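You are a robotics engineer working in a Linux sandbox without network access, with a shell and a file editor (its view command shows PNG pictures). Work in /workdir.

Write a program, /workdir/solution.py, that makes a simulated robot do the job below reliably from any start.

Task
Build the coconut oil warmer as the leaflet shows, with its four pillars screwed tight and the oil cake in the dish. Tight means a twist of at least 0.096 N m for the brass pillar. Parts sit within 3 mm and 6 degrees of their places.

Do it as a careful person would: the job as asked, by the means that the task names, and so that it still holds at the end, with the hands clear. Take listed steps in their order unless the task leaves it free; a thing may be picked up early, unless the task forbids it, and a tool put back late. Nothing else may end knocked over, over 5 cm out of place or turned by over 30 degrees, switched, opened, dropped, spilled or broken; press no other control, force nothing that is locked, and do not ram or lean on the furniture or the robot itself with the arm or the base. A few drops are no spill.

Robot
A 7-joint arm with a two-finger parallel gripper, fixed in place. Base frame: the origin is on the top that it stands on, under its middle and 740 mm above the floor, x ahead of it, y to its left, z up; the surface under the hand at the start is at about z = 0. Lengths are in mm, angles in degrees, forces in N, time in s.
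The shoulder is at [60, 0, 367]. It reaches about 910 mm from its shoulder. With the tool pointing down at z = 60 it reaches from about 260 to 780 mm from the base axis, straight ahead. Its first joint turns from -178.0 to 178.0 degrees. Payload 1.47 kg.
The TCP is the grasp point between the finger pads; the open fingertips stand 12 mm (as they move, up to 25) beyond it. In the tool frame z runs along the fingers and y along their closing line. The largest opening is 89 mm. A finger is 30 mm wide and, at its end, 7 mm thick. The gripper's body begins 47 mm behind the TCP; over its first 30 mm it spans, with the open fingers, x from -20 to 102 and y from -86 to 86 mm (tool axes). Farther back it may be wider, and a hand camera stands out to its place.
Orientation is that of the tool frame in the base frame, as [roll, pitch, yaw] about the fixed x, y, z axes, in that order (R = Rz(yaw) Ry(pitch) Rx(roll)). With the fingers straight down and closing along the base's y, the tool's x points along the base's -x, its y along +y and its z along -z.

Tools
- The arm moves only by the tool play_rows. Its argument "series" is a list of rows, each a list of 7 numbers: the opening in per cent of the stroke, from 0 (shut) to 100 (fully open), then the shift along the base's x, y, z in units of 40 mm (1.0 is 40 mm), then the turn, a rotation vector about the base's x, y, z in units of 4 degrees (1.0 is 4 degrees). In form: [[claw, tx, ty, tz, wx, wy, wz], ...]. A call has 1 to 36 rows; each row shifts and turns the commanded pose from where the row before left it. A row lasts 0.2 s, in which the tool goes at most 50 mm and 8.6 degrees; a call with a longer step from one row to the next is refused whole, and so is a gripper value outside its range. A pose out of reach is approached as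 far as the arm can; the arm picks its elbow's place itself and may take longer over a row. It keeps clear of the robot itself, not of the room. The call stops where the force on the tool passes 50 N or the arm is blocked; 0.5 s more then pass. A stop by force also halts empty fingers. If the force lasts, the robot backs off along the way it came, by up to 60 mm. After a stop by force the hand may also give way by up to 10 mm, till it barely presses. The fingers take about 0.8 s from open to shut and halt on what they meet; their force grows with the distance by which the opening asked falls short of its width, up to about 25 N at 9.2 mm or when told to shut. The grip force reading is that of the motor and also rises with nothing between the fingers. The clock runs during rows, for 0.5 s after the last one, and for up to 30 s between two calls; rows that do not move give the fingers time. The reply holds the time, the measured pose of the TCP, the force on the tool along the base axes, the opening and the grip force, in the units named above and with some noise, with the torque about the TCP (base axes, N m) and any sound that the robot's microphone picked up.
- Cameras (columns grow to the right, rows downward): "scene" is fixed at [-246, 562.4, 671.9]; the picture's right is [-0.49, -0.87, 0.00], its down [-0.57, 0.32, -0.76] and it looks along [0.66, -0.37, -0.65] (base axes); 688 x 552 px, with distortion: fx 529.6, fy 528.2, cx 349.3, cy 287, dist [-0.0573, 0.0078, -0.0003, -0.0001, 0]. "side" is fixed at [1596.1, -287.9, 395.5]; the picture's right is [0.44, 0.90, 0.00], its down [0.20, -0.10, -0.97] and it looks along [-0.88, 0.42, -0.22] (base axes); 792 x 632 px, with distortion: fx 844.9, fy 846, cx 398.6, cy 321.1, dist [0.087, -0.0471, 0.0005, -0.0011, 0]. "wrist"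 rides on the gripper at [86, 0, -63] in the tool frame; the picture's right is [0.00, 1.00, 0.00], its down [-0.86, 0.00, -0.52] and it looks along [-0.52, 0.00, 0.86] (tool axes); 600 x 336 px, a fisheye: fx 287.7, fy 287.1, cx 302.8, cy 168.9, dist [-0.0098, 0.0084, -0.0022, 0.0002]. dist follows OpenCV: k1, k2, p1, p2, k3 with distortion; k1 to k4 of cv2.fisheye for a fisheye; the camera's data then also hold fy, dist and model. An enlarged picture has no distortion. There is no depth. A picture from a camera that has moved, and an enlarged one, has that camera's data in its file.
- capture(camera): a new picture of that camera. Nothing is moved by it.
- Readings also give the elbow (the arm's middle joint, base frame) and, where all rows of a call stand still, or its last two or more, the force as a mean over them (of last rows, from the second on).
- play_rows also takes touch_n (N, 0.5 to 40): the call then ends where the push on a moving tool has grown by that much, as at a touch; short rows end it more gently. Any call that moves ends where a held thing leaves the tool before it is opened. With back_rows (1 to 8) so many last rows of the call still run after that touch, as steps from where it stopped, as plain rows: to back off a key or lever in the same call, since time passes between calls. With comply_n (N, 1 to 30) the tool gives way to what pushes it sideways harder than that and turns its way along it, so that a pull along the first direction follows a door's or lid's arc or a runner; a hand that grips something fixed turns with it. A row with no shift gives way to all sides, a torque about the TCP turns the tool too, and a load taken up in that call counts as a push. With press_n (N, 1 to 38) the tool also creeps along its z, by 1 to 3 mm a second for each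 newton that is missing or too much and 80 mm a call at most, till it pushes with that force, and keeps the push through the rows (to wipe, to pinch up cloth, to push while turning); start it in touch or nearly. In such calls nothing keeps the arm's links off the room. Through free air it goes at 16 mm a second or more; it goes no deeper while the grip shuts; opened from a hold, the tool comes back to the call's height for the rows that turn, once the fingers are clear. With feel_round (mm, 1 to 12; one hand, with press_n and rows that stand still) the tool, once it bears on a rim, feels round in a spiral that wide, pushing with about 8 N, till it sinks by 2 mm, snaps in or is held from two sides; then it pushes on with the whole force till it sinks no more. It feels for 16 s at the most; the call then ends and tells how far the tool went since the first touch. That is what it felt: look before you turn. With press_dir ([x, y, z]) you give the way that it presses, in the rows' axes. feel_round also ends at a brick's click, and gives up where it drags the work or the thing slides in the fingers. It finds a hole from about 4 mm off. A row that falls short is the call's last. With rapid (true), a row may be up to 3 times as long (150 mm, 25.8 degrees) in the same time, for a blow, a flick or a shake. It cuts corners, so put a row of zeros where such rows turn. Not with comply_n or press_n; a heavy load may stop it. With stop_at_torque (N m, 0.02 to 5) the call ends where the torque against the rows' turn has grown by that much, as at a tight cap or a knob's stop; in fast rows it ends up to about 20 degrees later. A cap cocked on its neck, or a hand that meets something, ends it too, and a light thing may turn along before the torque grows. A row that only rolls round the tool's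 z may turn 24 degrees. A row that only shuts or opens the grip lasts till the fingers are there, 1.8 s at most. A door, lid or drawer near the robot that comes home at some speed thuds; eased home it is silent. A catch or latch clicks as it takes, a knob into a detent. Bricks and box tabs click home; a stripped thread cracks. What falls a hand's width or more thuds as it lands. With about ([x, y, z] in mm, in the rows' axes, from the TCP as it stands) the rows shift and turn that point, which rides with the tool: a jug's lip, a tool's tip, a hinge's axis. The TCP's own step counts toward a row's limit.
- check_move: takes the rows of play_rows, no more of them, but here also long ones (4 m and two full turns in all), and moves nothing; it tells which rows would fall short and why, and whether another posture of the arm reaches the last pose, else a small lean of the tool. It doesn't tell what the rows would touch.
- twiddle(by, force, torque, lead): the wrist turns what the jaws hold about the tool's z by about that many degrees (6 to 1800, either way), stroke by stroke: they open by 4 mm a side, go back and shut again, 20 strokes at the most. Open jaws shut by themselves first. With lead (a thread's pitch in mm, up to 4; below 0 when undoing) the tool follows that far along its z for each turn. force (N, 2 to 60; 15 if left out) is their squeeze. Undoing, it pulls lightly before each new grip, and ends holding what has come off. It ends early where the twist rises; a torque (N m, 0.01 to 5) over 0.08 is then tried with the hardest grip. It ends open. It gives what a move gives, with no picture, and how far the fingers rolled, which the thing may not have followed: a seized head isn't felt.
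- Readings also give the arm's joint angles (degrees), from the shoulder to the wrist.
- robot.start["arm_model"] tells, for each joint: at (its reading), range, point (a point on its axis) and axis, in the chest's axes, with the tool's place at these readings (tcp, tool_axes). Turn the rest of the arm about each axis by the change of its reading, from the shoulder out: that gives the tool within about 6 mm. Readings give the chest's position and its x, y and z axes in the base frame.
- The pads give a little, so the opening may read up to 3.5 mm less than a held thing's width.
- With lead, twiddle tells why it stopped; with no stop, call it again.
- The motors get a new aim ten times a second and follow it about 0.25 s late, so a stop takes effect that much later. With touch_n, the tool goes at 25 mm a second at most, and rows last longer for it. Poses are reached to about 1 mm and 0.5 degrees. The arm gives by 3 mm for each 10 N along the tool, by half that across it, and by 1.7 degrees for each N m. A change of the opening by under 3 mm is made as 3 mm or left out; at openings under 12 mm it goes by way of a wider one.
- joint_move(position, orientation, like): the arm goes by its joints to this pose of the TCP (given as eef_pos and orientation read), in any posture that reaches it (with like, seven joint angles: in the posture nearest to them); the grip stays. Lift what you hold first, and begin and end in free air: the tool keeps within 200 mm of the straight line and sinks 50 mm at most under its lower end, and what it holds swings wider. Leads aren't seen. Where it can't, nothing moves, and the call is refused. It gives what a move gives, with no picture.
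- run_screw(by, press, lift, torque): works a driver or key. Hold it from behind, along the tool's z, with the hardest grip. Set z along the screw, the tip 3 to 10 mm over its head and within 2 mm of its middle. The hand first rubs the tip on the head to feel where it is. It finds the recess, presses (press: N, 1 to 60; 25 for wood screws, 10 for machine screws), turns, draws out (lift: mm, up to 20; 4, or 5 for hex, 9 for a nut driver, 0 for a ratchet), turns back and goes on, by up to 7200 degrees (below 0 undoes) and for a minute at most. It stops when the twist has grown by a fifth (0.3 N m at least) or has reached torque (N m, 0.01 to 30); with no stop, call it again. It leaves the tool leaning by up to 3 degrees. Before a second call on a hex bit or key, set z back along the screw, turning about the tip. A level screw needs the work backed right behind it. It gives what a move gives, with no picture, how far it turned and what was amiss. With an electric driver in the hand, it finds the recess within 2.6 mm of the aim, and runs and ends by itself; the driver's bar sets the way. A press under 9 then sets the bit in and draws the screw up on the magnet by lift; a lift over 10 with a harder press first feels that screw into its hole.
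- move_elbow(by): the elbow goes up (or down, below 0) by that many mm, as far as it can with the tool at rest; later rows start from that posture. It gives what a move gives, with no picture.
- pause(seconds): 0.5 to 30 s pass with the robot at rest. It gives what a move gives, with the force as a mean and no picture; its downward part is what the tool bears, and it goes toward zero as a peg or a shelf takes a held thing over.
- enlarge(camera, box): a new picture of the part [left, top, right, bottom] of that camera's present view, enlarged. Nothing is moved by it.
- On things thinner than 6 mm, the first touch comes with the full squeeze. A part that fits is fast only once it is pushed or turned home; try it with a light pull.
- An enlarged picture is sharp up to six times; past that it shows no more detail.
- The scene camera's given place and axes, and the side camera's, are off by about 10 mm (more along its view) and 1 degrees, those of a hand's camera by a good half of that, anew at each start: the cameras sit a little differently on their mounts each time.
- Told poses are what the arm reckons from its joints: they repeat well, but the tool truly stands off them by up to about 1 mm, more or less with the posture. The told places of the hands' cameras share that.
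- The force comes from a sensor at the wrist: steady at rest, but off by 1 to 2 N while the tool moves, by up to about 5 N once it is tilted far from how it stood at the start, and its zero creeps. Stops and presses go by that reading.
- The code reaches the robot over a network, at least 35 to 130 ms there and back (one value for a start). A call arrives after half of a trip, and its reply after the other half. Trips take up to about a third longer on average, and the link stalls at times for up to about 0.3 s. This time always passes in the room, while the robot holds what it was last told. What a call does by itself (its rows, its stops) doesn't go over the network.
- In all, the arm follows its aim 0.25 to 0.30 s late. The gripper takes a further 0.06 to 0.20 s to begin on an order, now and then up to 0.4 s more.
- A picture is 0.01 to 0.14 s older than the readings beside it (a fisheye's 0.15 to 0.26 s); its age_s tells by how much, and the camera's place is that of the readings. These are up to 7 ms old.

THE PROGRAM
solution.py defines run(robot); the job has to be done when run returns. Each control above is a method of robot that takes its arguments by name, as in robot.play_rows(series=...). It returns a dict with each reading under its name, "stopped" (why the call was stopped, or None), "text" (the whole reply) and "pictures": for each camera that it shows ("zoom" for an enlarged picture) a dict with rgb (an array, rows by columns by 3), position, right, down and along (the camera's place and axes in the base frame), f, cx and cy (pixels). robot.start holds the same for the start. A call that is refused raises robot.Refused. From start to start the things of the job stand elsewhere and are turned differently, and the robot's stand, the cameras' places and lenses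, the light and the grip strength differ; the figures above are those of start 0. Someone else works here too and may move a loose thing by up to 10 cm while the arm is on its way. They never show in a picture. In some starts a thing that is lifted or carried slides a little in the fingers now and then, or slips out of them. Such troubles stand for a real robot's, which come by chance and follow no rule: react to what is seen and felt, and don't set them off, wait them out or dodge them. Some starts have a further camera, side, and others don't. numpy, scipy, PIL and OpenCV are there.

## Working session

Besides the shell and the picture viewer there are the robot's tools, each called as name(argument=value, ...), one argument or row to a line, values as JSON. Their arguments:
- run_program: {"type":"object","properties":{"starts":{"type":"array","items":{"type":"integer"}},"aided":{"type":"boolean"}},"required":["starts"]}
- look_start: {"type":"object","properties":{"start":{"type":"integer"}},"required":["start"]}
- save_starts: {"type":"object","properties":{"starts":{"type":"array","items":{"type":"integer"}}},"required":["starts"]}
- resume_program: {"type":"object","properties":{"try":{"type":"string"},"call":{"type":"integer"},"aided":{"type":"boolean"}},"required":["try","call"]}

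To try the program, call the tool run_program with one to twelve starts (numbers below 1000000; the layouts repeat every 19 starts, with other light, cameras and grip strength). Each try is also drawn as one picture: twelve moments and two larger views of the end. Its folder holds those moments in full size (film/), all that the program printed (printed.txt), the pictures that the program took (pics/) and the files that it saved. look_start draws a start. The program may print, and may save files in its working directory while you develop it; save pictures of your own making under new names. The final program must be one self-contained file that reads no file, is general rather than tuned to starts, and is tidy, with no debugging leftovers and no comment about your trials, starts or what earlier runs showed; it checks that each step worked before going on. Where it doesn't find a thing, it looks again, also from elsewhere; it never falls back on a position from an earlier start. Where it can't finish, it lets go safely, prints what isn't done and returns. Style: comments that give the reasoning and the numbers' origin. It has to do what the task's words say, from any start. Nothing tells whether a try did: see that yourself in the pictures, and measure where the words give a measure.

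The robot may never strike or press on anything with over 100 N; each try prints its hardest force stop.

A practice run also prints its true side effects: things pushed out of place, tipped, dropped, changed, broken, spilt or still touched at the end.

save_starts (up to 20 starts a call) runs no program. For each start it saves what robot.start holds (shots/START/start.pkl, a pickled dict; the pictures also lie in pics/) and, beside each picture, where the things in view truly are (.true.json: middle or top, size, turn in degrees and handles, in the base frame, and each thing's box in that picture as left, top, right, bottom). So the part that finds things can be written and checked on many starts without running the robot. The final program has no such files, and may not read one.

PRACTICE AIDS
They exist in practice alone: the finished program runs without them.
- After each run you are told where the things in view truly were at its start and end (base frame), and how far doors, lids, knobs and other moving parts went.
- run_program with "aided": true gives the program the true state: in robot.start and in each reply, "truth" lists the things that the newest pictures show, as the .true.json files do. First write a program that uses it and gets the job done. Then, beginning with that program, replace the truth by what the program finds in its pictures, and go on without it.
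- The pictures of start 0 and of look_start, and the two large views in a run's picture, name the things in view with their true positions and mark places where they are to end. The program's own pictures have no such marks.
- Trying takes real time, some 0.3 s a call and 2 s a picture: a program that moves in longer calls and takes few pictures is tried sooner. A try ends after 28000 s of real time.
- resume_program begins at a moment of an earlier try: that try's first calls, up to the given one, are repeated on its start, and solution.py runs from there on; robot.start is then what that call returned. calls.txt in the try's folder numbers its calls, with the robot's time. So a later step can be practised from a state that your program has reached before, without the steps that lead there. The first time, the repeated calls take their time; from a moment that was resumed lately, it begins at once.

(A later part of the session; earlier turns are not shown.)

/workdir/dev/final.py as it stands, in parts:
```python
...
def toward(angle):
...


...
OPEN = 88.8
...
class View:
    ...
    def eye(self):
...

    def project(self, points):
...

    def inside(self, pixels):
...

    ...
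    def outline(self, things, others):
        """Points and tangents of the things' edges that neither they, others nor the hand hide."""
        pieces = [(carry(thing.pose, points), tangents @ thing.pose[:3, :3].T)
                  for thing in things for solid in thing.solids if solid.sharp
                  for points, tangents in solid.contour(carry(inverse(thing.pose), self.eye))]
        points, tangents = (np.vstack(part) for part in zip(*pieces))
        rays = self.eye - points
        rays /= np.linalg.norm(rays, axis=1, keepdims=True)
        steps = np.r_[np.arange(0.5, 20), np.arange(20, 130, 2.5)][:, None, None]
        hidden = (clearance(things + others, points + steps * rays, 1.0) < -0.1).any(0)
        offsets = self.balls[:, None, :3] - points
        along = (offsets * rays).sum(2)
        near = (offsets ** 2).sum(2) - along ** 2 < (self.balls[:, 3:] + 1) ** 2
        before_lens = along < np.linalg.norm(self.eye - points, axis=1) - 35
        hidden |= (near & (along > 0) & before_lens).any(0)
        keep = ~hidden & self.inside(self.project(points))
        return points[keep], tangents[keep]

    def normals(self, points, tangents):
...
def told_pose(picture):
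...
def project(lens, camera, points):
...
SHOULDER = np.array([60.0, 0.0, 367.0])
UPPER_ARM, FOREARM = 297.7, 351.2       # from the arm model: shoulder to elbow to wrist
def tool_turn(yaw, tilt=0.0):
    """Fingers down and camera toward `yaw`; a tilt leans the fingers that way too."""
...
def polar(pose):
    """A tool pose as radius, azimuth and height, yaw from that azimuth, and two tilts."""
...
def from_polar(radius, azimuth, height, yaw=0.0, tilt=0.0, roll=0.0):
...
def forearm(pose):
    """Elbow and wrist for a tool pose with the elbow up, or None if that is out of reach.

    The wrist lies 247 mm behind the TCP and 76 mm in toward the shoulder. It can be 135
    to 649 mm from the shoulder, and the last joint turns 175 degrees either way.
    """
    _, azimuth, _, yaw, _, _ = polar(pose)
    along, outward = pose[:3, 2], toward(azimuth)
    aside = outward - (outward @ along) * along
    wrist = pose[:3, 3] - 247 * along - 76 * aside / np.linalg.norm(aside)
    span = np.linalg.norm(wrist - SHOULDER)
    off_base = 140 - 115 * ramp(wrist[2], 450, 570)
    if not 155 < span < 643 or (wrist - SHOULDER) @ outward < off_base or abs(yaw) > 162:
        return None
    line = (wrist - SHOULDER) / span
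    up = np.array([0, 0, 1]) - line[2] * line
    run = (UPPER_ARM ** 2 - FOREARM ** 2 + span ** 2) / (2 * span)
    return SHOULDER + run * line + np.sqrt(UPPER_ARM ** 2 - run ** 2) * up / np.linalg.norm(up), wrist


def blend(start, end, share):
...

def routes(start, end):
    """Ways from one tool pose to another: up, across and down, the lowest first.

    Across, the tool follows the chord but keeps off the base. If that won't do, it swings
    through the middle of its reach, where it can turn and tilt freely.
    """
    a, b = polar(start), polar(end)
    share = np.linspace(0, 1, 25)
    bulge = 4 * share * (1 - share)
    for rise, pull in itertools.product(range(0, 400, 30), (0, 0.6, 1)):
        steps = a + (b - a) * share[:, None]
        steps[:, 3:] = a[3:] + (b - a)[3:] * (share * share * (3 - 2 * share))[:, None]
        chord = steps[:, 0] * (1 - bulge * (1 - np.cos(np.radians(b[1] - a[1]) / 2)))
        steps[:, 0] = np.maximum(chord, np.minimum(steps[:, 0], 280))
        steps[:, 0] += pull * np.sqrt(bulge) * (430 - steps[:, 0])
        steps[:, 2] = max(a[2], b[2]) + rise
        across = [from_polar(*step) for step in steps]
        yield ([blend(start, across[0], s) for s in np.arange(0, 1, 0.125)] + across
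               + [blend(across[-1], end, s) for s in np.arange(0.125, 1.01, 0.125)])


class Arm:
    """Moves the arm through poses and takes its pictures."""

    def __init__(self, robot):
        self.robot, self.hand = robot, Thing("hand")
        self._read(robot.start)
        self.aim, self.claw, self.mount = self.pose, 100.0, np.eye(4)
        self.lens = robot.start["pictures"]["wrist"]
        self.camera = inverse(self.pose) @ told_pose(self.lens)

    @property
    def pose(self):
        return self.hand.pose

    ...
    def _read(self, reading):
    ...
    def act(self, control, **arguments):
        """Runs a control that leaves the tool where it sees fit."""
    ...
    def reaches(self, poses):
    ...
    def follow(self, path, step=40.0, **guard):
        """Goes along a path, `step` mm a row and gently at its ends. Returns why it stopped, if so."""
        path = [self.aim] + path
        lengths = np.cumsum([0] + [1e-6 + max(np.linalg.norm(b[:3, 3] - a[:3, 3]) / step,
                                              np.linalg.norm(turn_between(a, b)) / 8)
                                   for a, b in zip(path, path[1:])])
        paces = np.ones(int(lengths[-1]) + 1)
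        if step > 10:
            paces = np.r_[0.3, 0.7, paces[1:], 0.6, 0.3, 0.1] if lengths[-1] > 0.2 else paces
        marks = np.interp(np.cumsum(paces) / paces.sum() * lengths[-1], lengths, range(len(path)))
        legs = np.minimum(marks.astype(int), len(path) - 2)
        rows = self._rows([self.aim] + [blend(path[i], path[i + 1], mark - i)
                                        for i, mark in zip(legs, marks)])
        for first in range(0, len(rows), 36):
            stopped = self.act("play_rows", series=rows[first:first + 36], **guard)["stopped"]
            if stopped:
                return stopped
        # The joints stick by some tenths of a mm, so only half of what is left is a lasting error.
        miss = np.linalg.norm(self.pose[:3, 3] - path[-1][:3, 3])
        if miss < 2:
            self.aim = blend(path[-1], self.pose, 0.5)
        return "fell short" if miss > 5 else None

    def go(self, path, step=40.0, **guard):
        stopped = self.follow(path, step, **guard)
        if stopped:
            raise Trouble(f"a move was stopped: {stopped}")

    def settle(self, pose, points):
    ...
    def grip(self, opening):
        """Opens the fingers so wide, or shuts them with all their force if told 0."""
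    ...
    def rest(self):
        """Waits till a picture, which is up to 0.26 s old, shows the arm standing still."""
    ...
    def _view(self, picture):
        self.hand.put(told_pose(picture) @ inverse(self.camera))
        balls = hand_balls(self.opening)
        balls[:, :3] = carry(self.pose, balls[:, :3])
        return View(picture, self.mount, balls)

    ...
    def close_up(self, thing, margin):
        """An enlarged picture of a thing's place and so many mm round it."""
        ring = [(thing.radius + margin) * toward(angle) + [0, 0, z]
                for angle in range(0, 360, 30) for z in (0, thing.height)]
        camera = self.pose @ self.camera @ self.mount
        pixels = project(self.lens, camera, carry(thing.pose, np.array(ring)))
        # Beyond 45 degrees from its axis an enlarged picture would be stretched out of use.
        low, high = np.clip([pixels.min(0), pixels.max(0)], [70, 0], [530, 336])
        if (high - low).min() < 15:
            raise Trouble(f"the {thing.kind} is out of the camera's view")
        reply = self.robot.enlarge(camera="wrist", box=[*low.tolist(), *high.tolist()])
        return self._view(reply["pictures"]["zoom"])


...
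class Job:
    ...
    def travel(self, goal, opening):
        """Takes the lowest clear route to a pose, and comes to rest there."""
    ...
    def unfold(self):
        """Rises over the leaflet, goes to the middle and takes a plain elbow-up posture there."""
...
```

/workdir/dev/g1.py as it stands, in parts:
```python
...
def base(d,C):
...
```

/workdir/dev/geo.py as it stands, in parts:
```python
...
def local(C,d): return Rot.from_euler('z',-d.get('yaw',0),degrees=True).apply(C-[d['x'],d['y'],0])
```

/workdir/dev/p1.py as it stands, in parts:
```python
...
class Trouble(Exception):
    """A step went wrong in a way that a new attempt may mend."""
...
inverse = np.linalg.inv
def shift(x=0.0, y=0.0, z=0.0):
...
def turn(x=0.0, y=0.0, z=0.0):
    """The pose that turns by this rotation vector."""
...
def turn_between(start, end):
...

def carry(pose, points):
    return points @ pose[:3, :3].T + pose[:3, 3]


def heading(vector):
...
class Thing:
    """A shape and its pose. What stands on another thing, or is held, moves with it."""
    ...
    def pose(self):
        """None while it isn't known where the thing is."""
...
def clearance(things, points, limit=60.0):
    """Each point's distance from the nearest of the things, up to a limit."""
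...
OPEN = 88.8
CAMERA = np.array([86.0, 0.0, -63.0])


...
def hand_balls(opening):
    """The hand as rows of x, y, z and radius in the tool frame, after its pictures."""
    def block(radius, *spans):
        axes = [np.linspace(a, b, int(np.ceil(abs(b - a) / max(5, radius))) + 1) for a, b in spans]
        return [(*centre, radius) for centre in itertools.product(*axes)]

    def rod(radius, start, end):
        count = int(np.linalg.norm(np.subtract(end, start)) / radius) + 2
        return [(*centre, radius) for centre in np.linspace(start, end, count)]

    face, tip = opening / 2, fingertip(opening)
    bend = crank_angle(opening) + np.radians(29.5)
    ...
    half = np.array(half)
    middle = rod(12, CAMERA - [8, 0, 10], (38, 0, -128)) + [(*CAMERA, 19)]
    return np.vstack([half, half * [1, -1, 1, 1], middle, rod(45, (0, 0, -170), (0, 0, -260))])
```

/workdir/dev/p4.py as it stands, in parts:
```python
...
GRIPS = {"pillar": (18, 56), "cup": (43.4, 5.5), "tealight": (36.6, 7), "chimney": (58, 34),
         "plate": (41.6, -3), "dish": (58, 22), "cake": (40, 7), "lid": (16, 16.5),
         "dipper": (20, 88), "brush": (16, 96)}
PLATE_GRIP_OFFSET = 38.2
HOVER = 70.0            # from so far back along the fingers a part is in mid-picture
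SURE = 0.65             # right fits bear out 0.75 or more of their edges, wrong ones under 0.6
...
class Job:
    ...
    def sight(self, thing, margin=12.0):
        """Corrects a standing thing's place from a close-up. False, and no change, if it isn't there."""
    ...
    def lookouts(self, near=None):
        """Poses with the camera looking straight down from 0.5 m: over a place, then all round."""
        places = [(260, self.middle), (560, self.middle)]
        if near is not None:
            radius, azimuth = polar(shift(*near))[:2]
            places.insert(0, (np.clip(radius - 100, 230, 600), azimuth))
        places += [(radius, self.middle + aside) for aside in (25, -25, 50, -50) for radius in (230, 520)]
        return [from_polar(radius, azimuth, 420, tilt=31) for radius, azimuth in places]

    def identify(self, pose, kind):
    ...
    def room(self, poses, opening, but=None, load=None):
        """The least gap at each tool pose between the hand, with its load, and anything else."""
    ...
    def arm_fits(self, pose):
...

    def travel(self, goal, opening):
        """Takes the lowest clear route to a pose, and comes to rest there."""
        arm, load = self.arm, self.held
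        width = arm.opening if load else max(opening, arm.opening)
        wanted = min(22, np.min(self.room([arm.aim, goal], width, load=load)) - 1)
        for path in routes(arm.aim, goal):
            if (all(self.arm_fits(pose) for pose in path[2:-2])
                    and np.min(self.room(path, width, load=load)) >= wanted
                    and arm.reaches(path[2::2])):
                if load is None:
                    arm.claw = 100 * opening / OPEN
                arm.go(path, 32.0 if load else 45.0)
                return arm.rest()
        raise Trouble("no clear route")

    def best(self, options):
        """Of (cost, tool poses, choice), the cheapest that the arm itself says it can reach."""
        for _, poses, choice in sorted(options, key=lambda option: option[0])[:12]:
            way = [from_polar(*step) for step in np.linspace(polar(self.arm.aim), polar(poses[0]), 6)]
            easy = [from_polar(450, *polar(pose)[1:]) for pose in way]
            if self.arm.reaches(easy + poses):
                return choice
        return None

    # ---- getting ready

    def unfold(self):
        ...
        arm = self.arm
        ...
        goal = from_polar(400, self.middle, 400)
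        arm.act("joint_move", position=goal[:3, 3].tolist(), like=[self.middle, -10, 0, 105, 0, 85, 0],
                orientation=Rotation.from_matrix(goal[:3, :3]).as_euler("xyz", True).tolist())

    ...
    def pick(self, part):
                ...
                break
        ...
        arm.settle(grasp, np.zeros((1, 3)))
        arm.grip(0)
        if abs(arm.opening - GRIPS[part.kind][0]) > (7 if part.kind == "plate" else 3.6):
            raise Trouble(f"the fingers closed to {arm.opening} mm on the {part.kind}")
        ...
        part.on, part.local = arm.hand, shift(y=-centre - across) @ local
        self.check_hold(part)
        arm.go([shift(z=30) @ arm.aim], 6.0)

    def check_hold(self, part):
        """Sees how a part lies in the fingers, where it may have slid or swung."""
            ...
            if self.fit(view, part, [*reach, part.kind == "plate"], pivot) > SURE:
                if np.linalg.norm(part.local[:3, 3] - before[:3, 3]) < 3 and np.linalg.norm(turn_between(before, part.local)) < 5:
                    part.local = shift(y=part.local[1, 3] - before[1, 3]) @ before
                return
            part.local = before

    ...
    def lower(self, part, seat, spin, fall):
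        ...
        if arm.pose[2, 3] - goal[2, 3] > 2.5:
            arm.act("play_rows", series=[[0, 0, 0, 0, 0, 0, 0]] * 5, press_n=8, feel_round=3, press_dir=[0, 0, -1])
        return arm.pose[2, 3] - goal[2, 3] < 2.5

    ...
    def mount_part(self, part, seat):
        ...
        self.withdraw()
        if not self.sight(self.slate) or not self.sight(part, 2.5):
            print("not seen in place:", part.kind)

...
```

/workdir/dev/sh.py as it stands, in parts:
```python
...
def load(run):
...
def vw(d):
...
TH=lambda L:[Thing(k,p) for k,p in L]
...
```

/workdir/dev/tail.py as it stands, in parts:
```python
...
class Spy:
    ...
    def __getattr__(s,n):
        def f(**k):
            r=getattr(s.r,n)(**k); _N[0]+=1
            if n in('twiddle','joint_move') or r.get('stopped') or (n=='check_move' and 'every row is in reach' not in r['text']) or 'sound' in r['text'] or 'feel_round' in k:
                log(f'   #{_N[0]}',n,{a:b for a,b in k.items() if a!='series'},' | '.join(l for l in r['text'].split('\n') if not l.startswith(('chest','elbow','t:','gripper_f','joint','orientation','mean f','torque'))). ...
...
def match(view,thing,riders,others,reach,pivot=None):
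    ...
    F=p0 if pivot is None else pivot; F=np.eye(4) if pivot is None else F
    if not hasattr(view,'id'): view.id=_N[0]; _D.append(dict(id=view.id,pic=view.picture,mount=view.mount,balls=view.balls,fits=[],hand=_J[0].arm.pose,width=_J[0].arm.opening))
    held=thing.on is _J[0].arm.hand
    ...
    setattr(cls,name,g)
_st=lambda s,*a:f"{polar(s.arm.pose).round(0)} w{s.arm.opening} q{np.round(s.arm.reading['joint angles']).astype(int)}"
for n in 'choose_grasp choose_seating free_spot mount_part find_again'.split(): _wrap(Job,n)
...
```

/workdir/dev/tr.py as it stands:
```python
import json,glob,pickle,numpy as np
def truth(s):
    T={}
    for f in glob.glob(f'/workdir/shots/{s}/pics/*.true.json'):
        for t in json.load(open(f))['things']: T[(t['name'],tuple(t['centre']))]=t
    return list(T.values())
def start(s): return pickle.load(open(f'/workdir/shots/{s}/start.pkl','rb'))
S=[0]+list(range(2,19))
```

```bash
cd /workdir/dev; cat > b2.py <<'E'
from sh import *
from tr import truth
for s in (6,0):
    D=load(f'011_start{s}'); print([ (t['centre'],t['yaw']) for t in truth(s) if t['name']=='slate base'][:1])
    mount=D[-1]['mount']; P=[d for d in D if d['id']==28][0]['fits'][-1]['p1']; P=shift(*P[:2,3])@turn(z=heading(P[:,0]))
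    for d in D[:38 if s==6 else 14]:
        f=d['fits'][-1] if d['fits'] else None
        if d['id']!=28 and (f is None or f['kind']!='slate' or d['id']<20): continue
        v=vw(d); v.mount=mount; t=Thing('slate',P if d['id']==28 else f['p1']); R=[Thing(k,inverse(f['p1'])@p,t) for k,p in f['riders']] if d['id']!=28 else []
        O=TH(f['others']) if d['id']!=28 else []
        for _ in range(2): sp=match(v,t,[],O+R,[2,2,4,1,1,1])
        H=v.told@inverse(inverse(D[-1]['hand'])@told_pose(D[-1]['pic']))
        print(d['id'],polar(H).round()[:4],t.pose[:3,3]-P[:3,3],turn_between(P,t.pose),round(sp,2))
E
python3 b2.py
```

```text
[([517.0, -164.0, 23.0], 128.0)]
28 [480. -10. 301.  -0.] [-0.08 -0.04 -0.26] [0.05 0.12 0.02] 0.89
28 [480. -29. 300.  -0.] [-0.05 -0.05 -0.  ] [-0.06  0.12  0.04] 0.91
28 [480. -20. 170.  -0.] [-0.03  0.04  0.13] [ 0.05 -0.05  0.01] 0.89
28 [ 482.  -20.  170. -115.] [ 0.01 -0.03 -0.21] [ 0.27 -0.01  0.06] 0.9
28 [479. -20. 170. 115.] [-0.    0.01  0.12] [-0.  -0.1  0. ] 0.91
64 [445. -23. 175.   2.] [-0.03  0.1  -0.24] [0.06 0.12 0.02] 0.92
81 [446. -23. 175.  -8.] [-0.54 -0.33  0.02] [0.07 0.09 0.14] 0.93
90 [ 445.  -24.  170. -132.] [-0.71 -0.42 -0.29] [ 0.14 -0.03  0.22] 0.91
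110 [495. -14. 175.   2.] [-0.75 -0.19 -0.14] [ 0.04 -0.01  0.19] 0.85
125 [495. -14. 174.   2.] [-1.   -0.21 -0.23] [0.06 0.01 0.24] 0.92
137 [ 495.  -14.  171. -128.] [-0.89 -0.28 -0.16] [0.17 0.07 0.3 ] 0.88
156 [571. -19. 175.  -2.] [-1.07 -0.22 -0.02] [ 0.03 -0.    0.28] 0.76
169 [571. -19. 174.  -2.] [-0.98 -0.26  0.12] [0.05 0.09 0.28] 0.77
185 [571. -19. 175. -12.] [-0.72 -0.56  0.22] [0.07 0.05 0.02] 0.93
194 [573. -20. 171. -23.] [-0.79 -0.42  0.12] [-0.02  0.22  0.03] 0.89
[([425.0, 219.0, 23.0], -92.0)]
28 [422.  41. 300.  -0.] [-0.03  0.04 -0.06] [0.09 0.04 0.02] 0.9
28 [422.  19. 300.   0.] [ 0.02 -0.11 -0.05] [ 0.07 -0.03  0.01] 0.92
28 [422.  30. 170.  -0.] [0.01 0.02 0.17] [0.08 0.08 0.03] 0.96
28 [ 423.   30.  170. -115.] [ 0.01 -0.06 -0.07] [-0.02 -0.    0.01] 0.91
28 [423.  30. 170. 115.] [-0.    0.   -0.04] [-0.04  0.07 -0.  ] 0.94
```

```bash
cd /workdir/dev; cat > b3.py <<'E'
from sh import *
from tr import *
class R:
    def __init__(s,d): s.start=d
for s in (0,3,5,6,12,18):
    A=Arm(R(start(s))); print(s,A.camera[:3,3],Rotation.from_matrix(A.camera[:3,:3]).as_rotvec(degrees=True),A.lens['position'],A.lens['right'],A.lens['f'],A.lens['cx'],A.reading['eef_pos'],A.reading['orientation'])
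for s in (0,5,6):
    D=load(f'011_start{s}'); d=D[-1]; print((inverse(d['hand'])@told_pose(d['pic']))[:3,3], {k:v for k,v in d['pic'].items() if k!='rgb'})
E
python3 b3.py
```

```text
0 [ 87.1   0.5 -63.3] [-24.4  -24.46  87.6 ] [396.1 228.2 310.9] [ 0.  1. -0.] 287.7 302.8 [483.2, 227.7, 247.6] [-180.0, 0.0, -180.0]
3 [ 87.    -0.29 -63.6 ] [-24.43 -24.34  87.57] [270.7 104.3 323.1] [-0.  1.  0.] 287.7 302.8 [357.7, 104.7, 259.5] [179.9, 0.0, -180.0]
5 [ 87.1  -0.3 -63.6] [-24.35 -24.38  87.62] [ 81.5 318.8 356.4] [ 0.  1. -0.] 287.7 302.8 [168.6, 319.1, 292.8] [-180.0, 0.0, 180.0]
6 [ 86.19   1.   -63.85] [-24.4  -24.3   87.64] [285.2 276.7 320.8] [0. 1. 0.] 287.7 302.8 [371.5, 275.7, 257.1] [180.0, 0.1, -180.0]
12 [ 85.3   0.1 -63.3] [-24.39 -24.37  87.53] [216.4 437.7 348.7] [-0.  1. -0.] 287.7 302.8 [301.7, 437.6, 285.4] [180.0, 0.0, 180.0]
18 [ 86.51  -0.55 -63.45] [-24.44 -24.48  87.59] [ 365.3 -101.4  408.8] [-0.  1. -0.] 287.7 302.8 [451.7, -100.7, 345.2] [-180.0, -0.1, -179.9]
[ 87.1   0.5 -63.3] {'position': array([232.4, 209.4, 519. ]), 'right': array([ 0.77, -0.64,  0.  ]), 'down': array([-0.64, -0.77, -0.  ]), 'along': array([ 0., -0., -1.]), 'f': 871.1, 'cx': 5.5, 'cy': 561.0, 'age_s': 0.189}
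[ 87.1  -0.3 -63.6] {'position': array([326.6, 139.2, 518.4]), 'right': array([ 0.47, -0.89,  0.  ]), 'down': array([-0.89, -0.47,  0.  ]), 'along': array([-0., -0., -1.]), 'f': 886.3, 'cx': 415.4, 'cy': 697.3, 'age_s': 0.241}
[ 86.19   1.   -63.85] {'position': array([ 596.5, -242. ,  183.2]), 'right': array([-0.67, -0.74, -0.  ]), 'down': array([-0.64,  0.57,  0.52]), 'along': array([-0.38,  0.35, -0.86]), 'f': 293.7, 'cx': 294.6, 'cy': 314.9, 'age_s': 0.234}
```

```bash
cd /workdir/dev; cat > x1.py <<'E'

def run(robot):
    J=Job(robot); A=J.arm; print(A.camera[:3,3])
    def show(n):
        A.rest(); r0=A.reading['eef_pos']
        r=robot.capture(camera='wrist'); p=r['pictures']['wrist']; A._read(r); C=inverse(A.pose)@told_pose(p)
        e=np.array(r['elbow'])-SHOULDER; az=polar(A.pose)[1]
        print(n,r0,r['eef_pos'],r['orientation'],C[:3,3],'elbow off',round(e@toward(az+90)),round(e@toward(az)),np.round(r['joint angles']).astype(int))
    show('s'); show('s'); J.unfold(); show('u'); show('u')
    for yaw in (90,-90,-150,0):
        J.travel(from_polar(480,J.middle,300,yaw),OPEN); show(yaw)
    J.travel(from_polar(480,J.middle,300,120),OPEN); show(120)
    r=A.act('move_elbow',by=100); print(r['text'][-300:]); show('e')
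    J.travel(from_polar(480,J.middle,300,-60),OPEN); show(-60)
    r=A.act('move_elbow',by=100); print(r['t'],r['text'][-200:]); show('e')
E
cat final.py x1.py > ../solution.py
```

```text
(no output)
```

run_program(
  starts=[6],
)

```text
start 6: the program crashed; ended at 1 s after 2 calls; force stops 0; side effects: none; picture: runs/012_start6/film.png
truly, at the start (base frame, mm): slate base middle [517.0, -164.0, 23.0], turned 128.0 degrees; candle cup middle [503.0, 162.0, 7.0], turned 117.0 degrees; tealight middle [798.0, -178.0, 9.0], turned -150.0 degrees; glass chimney middle [883.0, -72.0, 28.0], turned -165.0 degrees; top plate middle [678.0, 59.0, 16.0], turned -18.0 degrees; teal dish middle [183.0, 29.0, 21.0], turned -9.0 degrees; coconut oil cake middle [45.0, -176.0, 9.0], turned -145.0 degrees; teal lid middle [828.0, 94.0, 15.0], turned 15.0 degrees; round brush middle [371.0, 125.0, 69.0], turned -28.0 degrees; oil dipper middle [420.0, 98.0, 63.0], turned -28.0 degrees; brass pillar middle [295.0, 102.0, 50.0], turned -28.0 degrees; brass pillar middle [344.0, 75.0, 50.0], turned -28.0 degrees; brass pillar middle [394.0, 49.0, 50.0], turned -28.0 degrees; brass pillar middle [321.0, 151.0, 50.0], turned -28.0 degrees; leaflet middle [401.0, 311.0, 133.0], turned 2.0 degrees; parts block middle [358.0, 100.0, 11.0], turned -28.0 degrees
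truly, at the end (base frame, mm): slate base middle [517.0, -164.0, 23.0], turned 128.0 degrees; candle cup middle [503.0, 162.0, 7.0], turned 117.0 degrees; tealight middle [798.0, -178.0, 9.0], turned -150.0 degrees; glass chimney middle [883.0, -72.0, 28.0], turned -165.0 degrees; top plate middle [678.0, 59.0, 16.0], turned -18.0 degrees; teal dish middle [183.0, 29.0, 21.0], turned -9.0 degrees; coconut oil cake middle [45.0, -176.0, 9.0], turned -145.0 degrees; teal lid middle [828.0, 94.0, 15.0], turned 15.0 degrees; round brush middle [371.0, 125.0, 69.0], turned -28.0 degrees; oil dipper middle [420.0, 98.0, 63.0], turned -28.0 degrees; brass pillar middle [295.0, 102.0, 50.0], turned -28.0 degrees; brass pillar middle [344.0, 75.0, 50.0], turned -28.0 degrees; brass pillar middle [394.0, 49.0, 50.0], turned -28.0 degrees; brass pillar middle [321.0, 151.0, 50.0], turned -28.0 degrees; leaflet middle [401.0, 311.0, 133.0], turned 2.0 degrees; parts block middle [358.0, 100.0, 11.0], turned -28.0 degrees
[ 86.18869114   1.         -63.85052482]
Traceback (most recent call last):
  File "solution.py", line 1205, in run
    show('s'); show('s'); J.unfold(); show('u'); show('u')
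    ~~~~^^^^^
  File "solution.py", line 1202, in show
    r=robot.capture(camera='wrist'); p=r['pictures']['wrist']; A._read(r); C=inverse(A.pose)@told_pose(p)
                                                               ~~~~~~~^^^
  File "solution.py", line 645, in _read
    self.reading, pose = reading, shift(*reading["eef_pos"])
                                         ~~~~~~~^^^^^^^^^^^
KeyError: 'eef_pos'
```

```bash
cd /workdir/dev; sed -i 's/A._read(r); C=/r=A._read(robot.pause(seconds=0.5)); C=/' x1.py; cat final.py x1.py > ../solution.py
```

```text
(no output)
```

run_program(
  starts=[6],
)

```text
start 6: the program ran to its end; ended at 77 s after 59 calls; force stops 0; side effects: none; picture: runs/013_start6/film.png
truly, at the start (base frame, mm): slate base middle [517.0, -164.0, 23.0], turned 128.0 degrees; candle cup middle [503.0, 162.0, 7.0], turned 117.0 degrees; tealight middle [798.0, -178.0, 9.0], turned -150.0 degrees; glass chimney middle [883.0, -72.0, 28.0], turned -165.0 degrees; top plate middle [678.0, 59.0, 16.0], turned -18.0 degrees; teal dish middle [183.0, 29.0, 21.0], turned -9.0 degrees; coconut oil cake middle [45.0, -176.0, 9.0], turned -145.0 degrees; teal lid middle [828.0, 94.0, 15.0], turned 15.0 degrees; round brush middle [371.0, 125.0, 69.0], turned -28.0 degrees; oil dipper middle [420.0, 98.0, 63.0], turned -28.0 degrees; brass pillar middle [295.0, 102.0, 50.0], turned -28.0 degrees; brass pillar middle [344.0, 75.0, 50.0], turned -28.0 degrees; brass pillar middle [394.0, 49.0, 50.0], turned -28.0 degrees; brass pillar middle [321.0, 151.0, 50.0], turned -28.0 degrees; leaflet middle [401.0, 311.0, 133.0], turned 2.0 degrees; parts block middle [358.0, 100.0, 11.0], turned -28.0 degrees
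truly, at the end (base frame, mm): slate base middle [517.0, -164.0, 23.0], turned 128.0 degrees; candle cup middle [503.0, 162.0, 7.0], turned 117.0 degrees; tealight middle [798.0, -178.0, 9.0], turned -150.0 degrees; glass chimney middle [883.0, -72.0, 28.0], turned -165.0 degrees; top plate middle [678.0, 59.0, 16.0], turned -18.0 degrees; teal dish middle [183.0, 29.0, 21.0], turned -9.0 degrees; coconut oil cake middle [45.0, -176.0, 9.0], turned -145.0 degrees; teal lid middle [828.0, 94.0, 15.0], turned 15.0 degrees; round brush middle [371.0, 125.0, 69.0], turned -28.0 degrees; oil dipper middle [420.0, 98.0, 63.0], turned -28.0 degrees; brass pillar middle [295.0, 102.0, 50.0], turned -28.0 degrees; brass pillar middle [344.0, 75.0, 50.0], turned -28.0 degrees; brass pillar middle [394.0, 49.0, 50.0], turned -28.0 degrees; brass pillar middle [321.0, 151.0, 50.0], turned -28.0 degrees; plate rest middle [678.0, 59.0, 6.0], turned -18.0 degrees; parts block middle [358.0, 100.0, 11.0], turned -28.0 degrees
[ 86.18869114   1.         -63.85052482]
s [371.5, 275.6, 257.1] [371.5, 275.6, 257.1] [180.0, 0.1, -180.0] [ 86.18869114   1.1        -63.85052482] elbow off 2 27 [  37   -5    4  135    0   50 -139]
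s [371.5, 275.6, 257.1] [371.5, 275.6, 257.1] [180.0, 0.1, -180.0] [ 86.18869114   1.1        -63.85052482] elbow off 2 27 [  37   -5    4  135    0   50 -139]
u [449.4, -91.4, 399.8] [449.4, -91.4, 399.7] [-179.7, 0.2, -13.0] [ 85.75619902  -0.88980533 -63.89595118] elbow off 0 -27 [-13 -15   0 121   0  75   0]
u [449.4, -91.4, 399.7] [449.4, -91.4, 399.7] [-179.7, 0.2, -13.0] [ 85.75654808  -0.88928173 -63.79595316] elbow off 0 -27 [-13 -15   0 121   0  75   0]
90 [527.2, -110.4, 300.3] [527.2, -110.4, 300.3] [179.7, -0.4, 76.5] [ 86.91781248  -0.16794912 -63.49650122] elbow off 1 70 [ -8   3  -6 118   1  59 -90]
-90 [527.4, -110.5, 300.3] [527.4, -110.4, 300.3] [179.8, -0.1, -103.3] [ 85.39404335   0.20236149 -63.65073771] elbow off 3 71 [ -3   4 -11 117   1  59  90]
-150 [527.5, -110.4, 300.0] [527.5, -110.4, 300.0] [179.8, 0.0, -163.0] [ 85.64649006   0.89188226 -63.59727421] elbow off 3 71 [ -1   4 -12 117   1  59 149]
0 [526.9, -110.1, 300.0] [526.9, -110.1, 300.0] [179.7, -0.1, -13.5] [ 86.0820047   -0.97170169 -63.75581748] elbow off 2 69 [ -6   3  -8 118   0  59   0]
120 [526.9, -110.4, 300.4] [526.9, -110.4, 300.4] [180.0, -0.1, 106.6] [ 87.13034485   0.3760756  -63.54802573] elbow off 1 70 [  -9    4   -4  117    0   59 -120]
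]
torque: [0.06, -0.03, 0.0]
width: 88.7
gripper_force: 0.1
joint angles: [-9.0, 3.5, -4.4, 117.4, 0.4, 59.2, -120.2]
elbow: [128.9, -14.8, 656.0]
out of reach, approached as far as the arm can: row 1
chest position: [-0.1, -0.1, 366.9]
chest axes: [[1.0, 0.0, 0.0], [0.0, 1.0, 0.0], [0.0, 0.0, 1.0]]
e [526.9, -110.4, 300.4] [526.9, -110.4, 300.4] [180.0, -0.1, 106.6] [ 87.03451274   0.34750677 -63.54819299] elbow off 1 70 [  -9    4   -4  117    0   59 -120]
-60 [527.2, -110.7, 299.5] [527.2, -110.7, 299.5] [-179.8, 0.1, -73.3] [ 8.53463005e+01 -5.82199588e-02 -6.36492388e+01] elbow off 2 70 [ -4   4  -9 118   1  59  59]
74.4  0.8, 58.8, 59.3]
elbow: [129.0, -14.0, 656.0]
out of reach, approached as far as the arm can: row 1
chest position: [-0.1, -0.1, 366.9]
chest axes: [[1.0, 0.0, 0.0], [0.0, 1.0, 0.0], [0.0, 0.0, 1.0]]
e [527.2, -110.7, 299.5] [527.2, -110.7, 299.5] [-179.8, 0.1, -73.3] [ 8.53464750e+01 -5.78708941e-02 -6.35492396e+01] elbow off 2 70 [ -4   4  -9 118   1  59  59]
```

```bash
cd /workdir/dev; cat > b3.py <<'E'
from sh import *
from tr import *
class R:
    def __init__(s,d): s.start=d
C=[Arm(R(start(s))).camera for s in S]
print(np.mean([c[:3,3] for c in C],0),np.std([c[:3,3] for c in C],0))
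R_=np.array([Rotation.from_matrix(c[:3,:3]).as_rotvec(degrees=True) for c in C]); print(R_.mean(0),R_.std(0)); print(Rotation.from_rotvec(R_.mean(0),degrees=True).as_matrix().round(4).tolist())
E
python3 b3.py; cat ../start0/pics/000_wrist.json; grep -c . ../runs/011_start0/log.txt; grep twiddle ../runs/011_start0/log.txt | head -3 | cut -c1-700; grep -E "pick|place" ../runs/011_start0/log.txt | cut -c1-150
```

```text
[ 86.31  -0.04 -63.51] [0.57 0.66 0.14]
[-24.41 -24.42  87.57] [0.04 0.06 0.05]
[[-0.0, -0.8558, -0.5174], [1.0, 0.0, -0.0001], [0.0001, -0.5174, 0.8558]]
{"position": [396.1, 228.2, 310.9], "right": [0.0007, 1.0, -0.0005], "down": [0.8556, -0.0003, 0.5177], "along": [0.5177, -0.0008, -0.8556], "f": 287.7, "cx": 302.8, "cy": 168.9, "fy": 287.1, "dist": [-0.0098, 0.0084, -0.0022, 0.0002], "model": "fisheye", "age_s": 0.21}149
 107.9    #82 twiddle {'by': 1800, 'force': 15, 'torque': 0.16, 'lead': 1} eef_pos: [470.6, 198.9, 102.0] | wrist_force: [-0.1, -0.4, 0.1] | width: 28.1 | fingers rolled: 1090.0 | strokes: 7
 170.6    #83 twiddle {'by': 1800, 'force': 15, 'torque': 0.16, 'lead': 1} eef_pos: [470.6, 199.4, 100.6] | wrist_force: [0.6, -0.2, 0.3] | width: 28.1 | fingers rolled: 308.0 | strokes: 4 | stopped: the twist at the wrist rose to the torque asked for
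 259.2    #124 twiddle {'by': 1800, 'force': 15, 'torque': 0.16, 'lead': 1} eef_pos: [377.6, 201.8, 101.8] | wrist_force: [0.2, -0.8, 0.0] | width: 28.1 | fingers rolled: 1100.0 | strokes: 7
  77.8 #56 pick pillar -> None [283.  73. 116.  16.  -0.   0.] w18.0 q[ 48  -6  28 167   8  19 -22] (31s)
  94.7 #71 place pillar -> True [456.  26. 106.   2.  -0.   0.] w27.1 q[ 19  21   6 132  -4  27   1] (28s)
 227.9 #100 pick pillar -> None [318.  65. 115.  14.   0.   0.] w17.6 q[ 76   1 -11 160   1  19 -15] (26s)
 246.6 #113 place pillar -> True [378.  32. 104.  -5.  -0.   0.] w27.1 q[ 57  12 -22 148  14  21  -6] (38s)
 381.9 #145 pick pillar -> None [360.  58. 116.  31.  -0.   0.] w18.0 q[101   9 -40 151  15  23 -42] (24s)
 403.2 #161 place pillar -> True [435.  42. 105.  -4.   0.   0.] w27.1 q[ 84  24 -38 135  32  29 -19] (41s)
 538.1 #193 pick pillar -> None [329.  79. 116. -20.   0.   0.] w18.0 q[102   2 -23 158   3  20  18] (22s)
 555.4 #208 place pillar -> True [504.  35. 105.   3.  -0.   0.] w27.1 q[ 70  34 -35 119  33  37 -26] (30s)
 687.2 #237 pick cup -> None [280.  40.  59.  -0.   0.  -0.] w43.2 q[ 54  12  -7 165  24   3 -17] (24s)
 701.5 #250 place cup -> True [440.  34.  49. -26.  -0.  -0.] w52.4 q[ 55  30 -18 133  27  20   6] (29s)
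 721.4 #267 pick tealight -> None [496.   8.  61.   2.   0.   0.] w36.0 q[ 34  37 -25 120  31  29 -24] (20s)
 736.1 #280 place tealight -> True [440.  34.  59. -26.   0.   0.] w45.1 q[ 56  29 -19 133  26  21   7] (24s)
 759.4 #300 pick chimney -> None [827.  20.  87.  -0.  40.  -0.] w57.6 q[25 77 -8 53 17 11 -9] (25s)
 776.5 #313 place chimney -> True [435.  34.  76.   4.  40.  -0.] w67.2 q[  4  42  29 155  10 -54 -27] (33s)
 798.9 #333 pick plate -> None [630.  25.  62. -21.  -0.  -0.] w41.2 q[ 52  61 -38  82  43  52  -2] (22s)
 879.5 #402 place TROUBLE the plate won't go into its place
 879.5 END Trouble("the plate won't go into its place") ['run:1245', 'run:1196', 'build:1192', 'mount_part:1163', 'place:1126']
```

```bash
cd /workdir/dev; nproc; free -g | head -2; cat > x1.py <<'E'

def run(robot):
    J=Job(robot); A=J.arm; np.set_printoptions(precision=1,suppress=True)
    def show(n,r=None):
        r=r or A.reading; e=np.array(r['elbow'])-SHOULDER; az=polar(A.pose)[1]
        print(n,r['t'],r['eef_pos'],r['wrist_force'],r['stopped'],'elbow off',round(e@toward(az+90)))
    J.unfold(); P=shift(650,-80,60)@tool_turn(-10); J.travel(P,20)
    A.follow([shift(z=-50)@P],2.0,touch_n=4); show('touch')
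    A.follow([shift(z=5)@A.pose],2.0); show('up5')
    r=A.act('play_rows',series=[[A.claw,0,0,0,0,0,0]]*5,press_n=8,feel_round=3,press_dir=[0,0,-1]); show('feel'); print(r['text'].split('elbow')[1])
    A.grip(30); show('grip'); A.rest(); show('rest')
    A.act('play_rows',series=[[A.claw,0,0,0.25,0,0,0]]+[[A.claw,0,0,0,0,0,0]]*2); show('up10')
    A.act('play_rows',series=[[A.claw,0,0,1,0,0,0]]*2); show('up80')
    A.act('move_elbow',by=-40); show('down'); A.act('move_elbow',by=80); show('up')
    A.act('play_rows',series=[[A.claw,0,0,0.25,0,0,0]]); show('up10')
E
cat final.py x1.py > ../solution.py
```

```text
2
               total        used        free      shared  buff/cache   available
Mem:               3           0           3           0           0           3
```

run_program(
  starts=[6],
)

```text
start 6: the program ran to its end; ended at 47 s after 16 calls; force stops 0; side effects: none; picture: runs/014_start6/film.png
truly, at the start (base frame, mm): slate base middle [517.0, -164.0, 23.0], turned 128.0 degrees; candle cup middle [503.0, 162.0, 7.0], turned 117.0 degrees; tealight middle [798.0, -178.0, 9.0], turned -150.0 degrees; glass chimney middle [883.0, -72.0, 28.0], turned -165.0 degrees; top plate middle [678.0, 59.0, 16.0], turned -18.0 degrees; teal dish middle [183.0, 29.0, 21.0], turned -9.0 degrees; coconut oil cake middle [45.0, -176.0, 9.0], turned -145.0 degrees; teal lid middle [828.0, 94.0, 15.0], turned 15.0 degrees; round brush middle [371.0, 125.0, 69.0], turned -28.0 degrees; oil dipper middle [420.0, 98.0, 63.0], turned -28.0 degrees; brass pillar middle [295.0, 102.0, 50.0], turned -28.0 degrees; brass pillar middle [344.0, 75.0, 50.0], turned -28.0 degrees; brass pillar middle [394.0, 49.0, 50.0], turned -28.0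 degrees; brass pillar middle [321.0, 151.0, 50.0], turned -28.0 degrees; leaflet middle [401.0, 311.0, 133.0], turned 2.0 degrees; parts block middle [358.0, 100.0, 11.0], turned -28.0 degrees
truly, at the end (base frame, mm): slate base middle [517.0, -164.0, 23.0], turned 128.0 degrees; candle cup middle [503.0, 162.0, 7.0], turned 117.0 degrees; tealight middle [798.0, -178.0, 9.0], turned -150.0 degrees; glass chimney middle [883.0, -72.0, 28.0], turned -165.0 degrees; top plate middle [678.0, 59.0, 16.0], turned -18.0 degrees; teal dish middle [183.0, 29.0, 21.0], turned -9.0 degrees; coconut oil cake middle [45.0, -176.0, 9.0], turned -145.0 degrees; teal lid middle [828.0, 94.0, 15.0], turned 15.0 degrees; round brush middle [371.0, 125.0, 69.0], turned -28.0 degrees; oil dipper middle [420.0, 98.0, 63.0], turned -28.0 degrees; brass pillar middle [295.0, 102.0, 50.0], turned -28.0 degrees; brass pillar middle [344.0, 75.0, 50.0], turned -28.0 degrees; brass pillar middle [394.0, 49.0, 50.0], turned -28.0 degrees; brass pillar middle [321.0, 151.0, 50.0], turned -28.0 degrees; plate rest middle [678.0, 59.0, 6.0], turned -18.0 degrees; parts block middle [358.0, 100.0, 11.0], turned -28.0 degrees
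touch 19.7 [650.2, -80.2, 25.4] [0.0, -0.2, 0.3] stopped in row 21: the force on the tool changed by as much as was asked; the commanded pose now lies on the row's line, as far along as the tool got elbow off -4
up5 20.9 [650.2, -80.1, 30.2] [-0.2, -0.2, 0.0] None elbow off -4
feel 38.4 [652.1, -85.4, 25.3] [-1.4, 1.5, 9.0] None elbow off -5
: [319.1, -42.2, 508.1]
joints allow a turn about the tool's z of: [200.0, -210.0]
the tool went since the first touch: [1.7, -4.6, 0.0]
chest position: [-0.2, -0.1, 366.9]
chest axes: [[1.0, 0.0, 0.0002], [0.0, 1.0, 0.0], [-0.0002, 0.0, 1.0]]
grip 39.8 [651.6, -85.7, 25.2] [-0.2, 0.0, 0.0] None elbow off -5
rest 40.9 [651.7, -85.7, 25.3] [-0.1, -0.1, -0.1] None elbow off -5
up10 42.2 [649.2, -86.5, 29.7] [-0.2, -0.1, -0.2] None elbow off -5
up80 43.4 [649.6, -87.2, 110.7] [-0.4, -0.2, 0.1] None elbow off -4
down 44.9 [649.4, -86.9, 110.3] [-0.3, -0.5, 0.0] None elbow off -118
up 46.3 [649.3, -87.3, 109.5] [-0.3, 0.0, 0.0] None elbow off -35
up10 47.1 [648.8, -86.6, 119.5] [-0.5, -0.4, -0.1] None elbow off -35
```

```bash
cd /workdir/dev; python3 - <<'E'
import re
def sub(f,a,b,n=1):
    s=open(f).read(); assert s.count(a)>=1,(f,a); open(f,'w').write(s.replace(a,b) if n==0 else s.replace(a,b,n))
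sub('p1.py','''CAMERA = np.array([86.0, 0.0, -63.0])
''','''CAMERA = shift(86.3, 0, -63.5) @ turn(y=-31.16) @ turn(z=90)      # as told, in the tool frame
''')
sub('p1.py','''    middle = rod(12, CAMERA - [8, 0, 10], (38, 0, -128)) + [(*CAMERA, 19)]''','''    middle = rod(12, (78, 0, -73), (38, 0, -128)) + [(*CAMERA[:3, 3], 19)]''')
sub('p2.py','''        rays = self.eye - points
        rays /= np.linalg.norm(rays, axis=1, keepdims=True)
        steps = np.r_[np.arange(0.5, 20), np.arange(20, 130, 2.5)][:, None, None]
        hidden = (clearance(things + others, points + steps * rays, 1.0) < -0.1).any(0)
''','''        keep = self.inside(self.project(points))
        points, tangents = points[keep], tangents[keep]
        lengths = np.linalg.norm(self.eye - points, axis=1)
        rays = (self.eye - points) / lengths[:, None]
        steps = np.r_[np.arange(0.5, 20), np.arange(20, 100, 2.5), np.arange(100, 520, 5.0)][:, None]
        marks = points + np.minimum(steps, lengths)[..., None] * rays
        hidden = (clearance(things + others, marks, 1.0) < -0.1).any(0)
''')
sub('p2.py','''        before_lens = along < np.linalg.norm(self.eye - points, axis=1) - 35
        hidden |= (near & (along > 0) & before_lens).any(0)
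        keep = ~hidden & self.inside(self.project(points))
        return points[keep], tangents[keep]
''','''        hidden |= (near & (along > 0) & (along < lengths - 35)).any(0)
        return points[~hidden], tangents[~hidden]
''')
sub('p3.py','''    return SHOULDER + run * line + np.sqrt(UPPER_ARM ** 2 - run ** 2) * up / np.linalg.norm(up), wrist
''','''    elbow = SHOULDER + run * line + np.sqrt(UPPER_ARM ** 2 - run ** 2) * up / np.linalg.norm(up)
    return (elbow, wrist) if (elbow - SHOULDER) @ outward > -105 else None
''')
sub('p3.py','''    to 649 mm from the shoulder, and the last joint turns 175 degrees either way.
''','''    to 649 mm from the shoulder, and the last joint turns 175 degrees either way. A wall may
    be close behind the stand, so the elbow must not lean back beyond the stand.
''')
s=open('p3.py').read(); a=s.index('def routes'); b=s.index('class Arm')
s=s[:a]+'''def routes(start, end, lowest):
    """Ways from one tool pose to another in three legs (up, across, down), the lowest first.

    Across, the tool follows the chord but keeps off the base. If that won't do, it swings
    through the middle of its reach, where it can turn and tilt freely.
    """
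    a, b = polar(start), polar(end)
    share = np.linspace(0, 1, 25)
    bulge = 4 * share * (1 - share)
    levels = sorted(np.arange(min(a[2], b[2]), 460, 25), key=lambda level: (level < lowest, abs(level - lowest)))
    for level, pull in itertools.product(levels, (0, 0.6, 1)):
        steps = a + (b - a) * share[:, None]
        steps[:, 3:] = a[3:] + (b - a)[3:] * (share * share * (3 - 2 * share))[:, None]
        chord = steps[:, 0] * (1 - bulge * (1 - np.cos(np.radians(b[1] - a[1]) / 2)))
        steps[:, 0] = np.maximum(chord, np.minimum(steps[:, 0], 280))
        steps[:, 0] += pull * np.sqrt(bulge) * (430 - steps[:, 0])
        steps[:, 2] = np.linspace(max(a[2], level), max(b[2], level), len(steps))
        across = [from_polar(*step) for step in steps]
        yield ([blend(start, across[0], s) for s in np.arange(0, 1, 0.125)], across,
               [blend(across[-1], end, s) for s in np.arange(0.125, 1.01, 0.125)])


'''+s[b:]
open('p3.py','w').write(s)
sub('p3.py','''        self._read(robot.start)
        self.aim, self.claw, self.mount = self.pose, 100.0, np.eye(4)
        self.lens = robot.start["pictures"]["wrist"]
        self.camera = inverse(self.pose) @ told_pose(self.lens)
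''','''        self.lens = robot.start["pictures"]["wrist"]
        # The TCP's readings stand off the camera's told places by a fixed mm or so.
        self.offset = (told_pose(self.lens) @ inverse(CAMERA))[:3, 3] - robot.start["eef_pos"]
        self._read(robot.start)
        self.aim, self.claw, self.mount = self.pose, 100.0, np.eye(4)
''')
sub('p3.py','shift(*reading["eef_pos"])','shift(*self.offset + reading["eef_pos"])')
sub('p3.py','inverse(self.camera))','inverse(CAMERA))')
sub('p3.py','self.pose @ self.camera @','self.pose @ CAMERA @')
sub('p3.py','''        miss = np.linalg.norm(self.pose[:3, 3] - path[-1][:3, 3])
        if miss < 2:
            self.aim = blend(path[-1], self.pose, 0.5)
        return "fell short" if miss > 5 else None

    def go(self, path, step=40.0, **guard):
        stopped = self.follow(path, step, **guard)
        if stopped:
            raise Trouble(f"a move was stopped: {stopped}")
''','''        if apart(self.pose, path[-1]) < 2:
            self.aim = blend(path[-1], self.pose, 0.5)
        return None

    def go(self, path, step=40.0, **guard):
        """Like `follow`, but it has to arrive. After a press the arm's own aim is some mm off."""
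        for way in (path, path[-1:], path[-1:]):
            stopped = self.follow(way, step, **guard)
            if stopped:
                raise Trouble(f"a move was stopped: {stopped}")
            if apart(self.pose, path[-1]) < 2.5:
                return
        raise Trouble("the arm fell short of a pose")

    def raise_elbow(self):
        """The elbow drifts sideways from move to move, which may be toward the wall."""
        sideways = toward(polar(self.pose)[1] + 90)
        if abs((self.reading["elbow"] - SHOULDER) @ sideways) > 50:
            self.act("move_elbow", by=100)
''')
sub('p1.py','''def carry(pose, points):''','''def apart(one, other):
    return np.linalg.norm(one[:3, 3] - other[:3, 3])


def carry(pose, points):''')
s=open('p4.py').read(); a=s.index('    def travel('); b=s.index('    def best(')
s=s[:a]+'''    def travel(self, goal, opening):
        """Takes a clear route to a pose, and comes to rest there.

        A load is carried low, in case it slips. The empty hand goes over the tallest loose
        thing, in case that has been moved.
        """
        arm, load = self.arm, self.held
        width = arm.opening if load else max(opening, arm.opening)

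        def gap(poses):
            return np.min(self.room(poses, width, load=load))

        leaving, arriving = (min(ROOM, gap([pose]) - 1) for pose in (arm.aim, goal))
        for up, across, down in routes(arm.aim, goal, 0 if load else 175):
            path = up + across + down
            if (all(self.arm_fits(pose) for pose in path[9:-9] + up[2::2] + down[:-2:2])
                    and gap(across[3:-3]) >= ROOM and gap(up + across[:3]) >= leaving
                    and gap(across[-3:] + down) >= arriving and arm.reaches(path[2::2])):
                if load is None:
                    arm.claw = 100 * opening / OPEN
                arm.go(path, 32.0 if load else 45.0)
                arm.raise_elbow()
                return arm.rest()
        raise Trouble("no clear route")

'''+s[b:]
open('p4.py','w').write(s)
sub('p4.py','HOVER = 70.0 ','ROOM = 22.0             # kept round the hand on its way: it lags and cuts corners\nHOVER = 80.0 ')
sub('p4.py','''        places = [(260, self.middle), (560, self.middle)]
        if near is not None:
            radius, azimuth = polar(shift(*near))[:2]
            places.insert(0, (np.clip(radius - 100, 230, 600), azimuth))
        places += [(radius, self.middle + aside) for aside in (25, -25, 50, -50) for radius in (230, 520)]
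        return [from_polar(radius, azimuth, 420, tilt=31) for radius, azimuth in places]
''','''        def over(radius, azimuth):
            return from_polar(np.clip(radius - 75, 380, 600), azimuth, 400, tilt=np.interp(radius, [150, 560], [6, 31]))

        places = [] if near is None else [polar(shift(*near))[:2]]
        places += [(radius, self.middle + aside) for aside in (0, 25, -25, 55, -55, 85, -85) for radius in (270, 640)]
        return [over(*place) for place in places]
''')
sub('p4.py','position=goal[:3, 3].tolist()','position=(goal[:3, 3] - arm.offset).tolist()')
sub('p4.py','''        self.check_hold(part)
        arm.go([shift(z=30) @ arm.aim], 6.0)''','''        self.check_hold(part)
        arm.go([shift(z=30) @ arm.aim], 6.0)''')
sub('p4.py','''                if np.linalg.norm(part.local[:3, 3] - before[:3, 3]) < 3 and np.linalg.norm(turn_between(before, part.local)) < 5:
                    part.local = shift(y=part.local[1, 3] - before[1, 3]) @ before
''','')
sub('p4.py','"cake": (40, 7)','"cake": (40, 10)')
sub('p4.py','''        arm.grip(0)
''','''        arm.grip(GRIPS["cake"][0] - 2.3 if part.kind == "cake" else 0)
''')
sub('p4.py','series=[[0, 0, 0, 0, 0, 0, 0]] * 5','series=[[arm.claw, 0, 0, 0, 0, 0, 0]] * 5')
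sub('p4.py','''        if not self.sight(self.slate) or not self.sight(part, 2.5):
            print("not seen in place:", part.kind)''','''        if not self.sight(self.slate) or not self.sight(part, 2.5):
            print("not seen in place:", part.kind)''')
sub('tail.py',"if n in('twiddle','joint_move')","if n in('twiddle',)")
sub('tail.py','''_st=lambda s,*a:f"{polar(s.arm.pose).round(0)} w{s.arm.opening} q{np.round(s.arm.reading['joint angles']).astype(int)}"''','''_st=lambda s,*a:f"{polar(s.arm.pose).round(0)} w{s.arm.opening} g{s.arm.reading['gripper_force']} e{(s.arm.reading['elbow']-SHOULDER)@toward(polar(s.arm.pose)[1]+90):.0f}"''')
sub('tail.py',"view.id=_N[0];","view.id=_N[0]+1000*sum(d['id']%1000==_N[0] for d in _D);")
E
sh mk.sh; cat > t6.py <<'E'
exec(open('final.py').read())
from tr import *
np.set_printoptions(precision=0,suppress=True,linewidth=170)
class R:
    def __init__(s,d): s.start=d
J=Job(R(start(3)))
for p in J.lookouts()[:2]+[J.lookouts((x,0,0))[0] for x in (160,300,400,500,600,700,900)]: f=forearm(p); print(polar(p),f and (f[0]-SHOULDER)@toward(polar(p)[1]))
print(J.arm.offset)
E
python3 t6.py
```

```text
[380.  27. 400.   0.  13.  -0.] -101.22167199495708
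[565.  27. 400.   0.  31.  -0.] 33.237955588096014
[380.   0. 400.   0.   6.  -0.] -72.13413427906636
[380.   0. 400.   0.  11.  -0.] -94.14806349716238
[380.   0. 400.   0.  18.  -0.] None
[380.   0. 400.   0.  24.  -0.] None
[465.   0. 400.   0.  30.  -0.] -65.42388436513346
[565.   0. 400.   0.  31.  -0.] 33.23795558809603
[600.   0. 400.   0.  31.  -0.] 66.76752765210716
[-1. -0.  0.]
```

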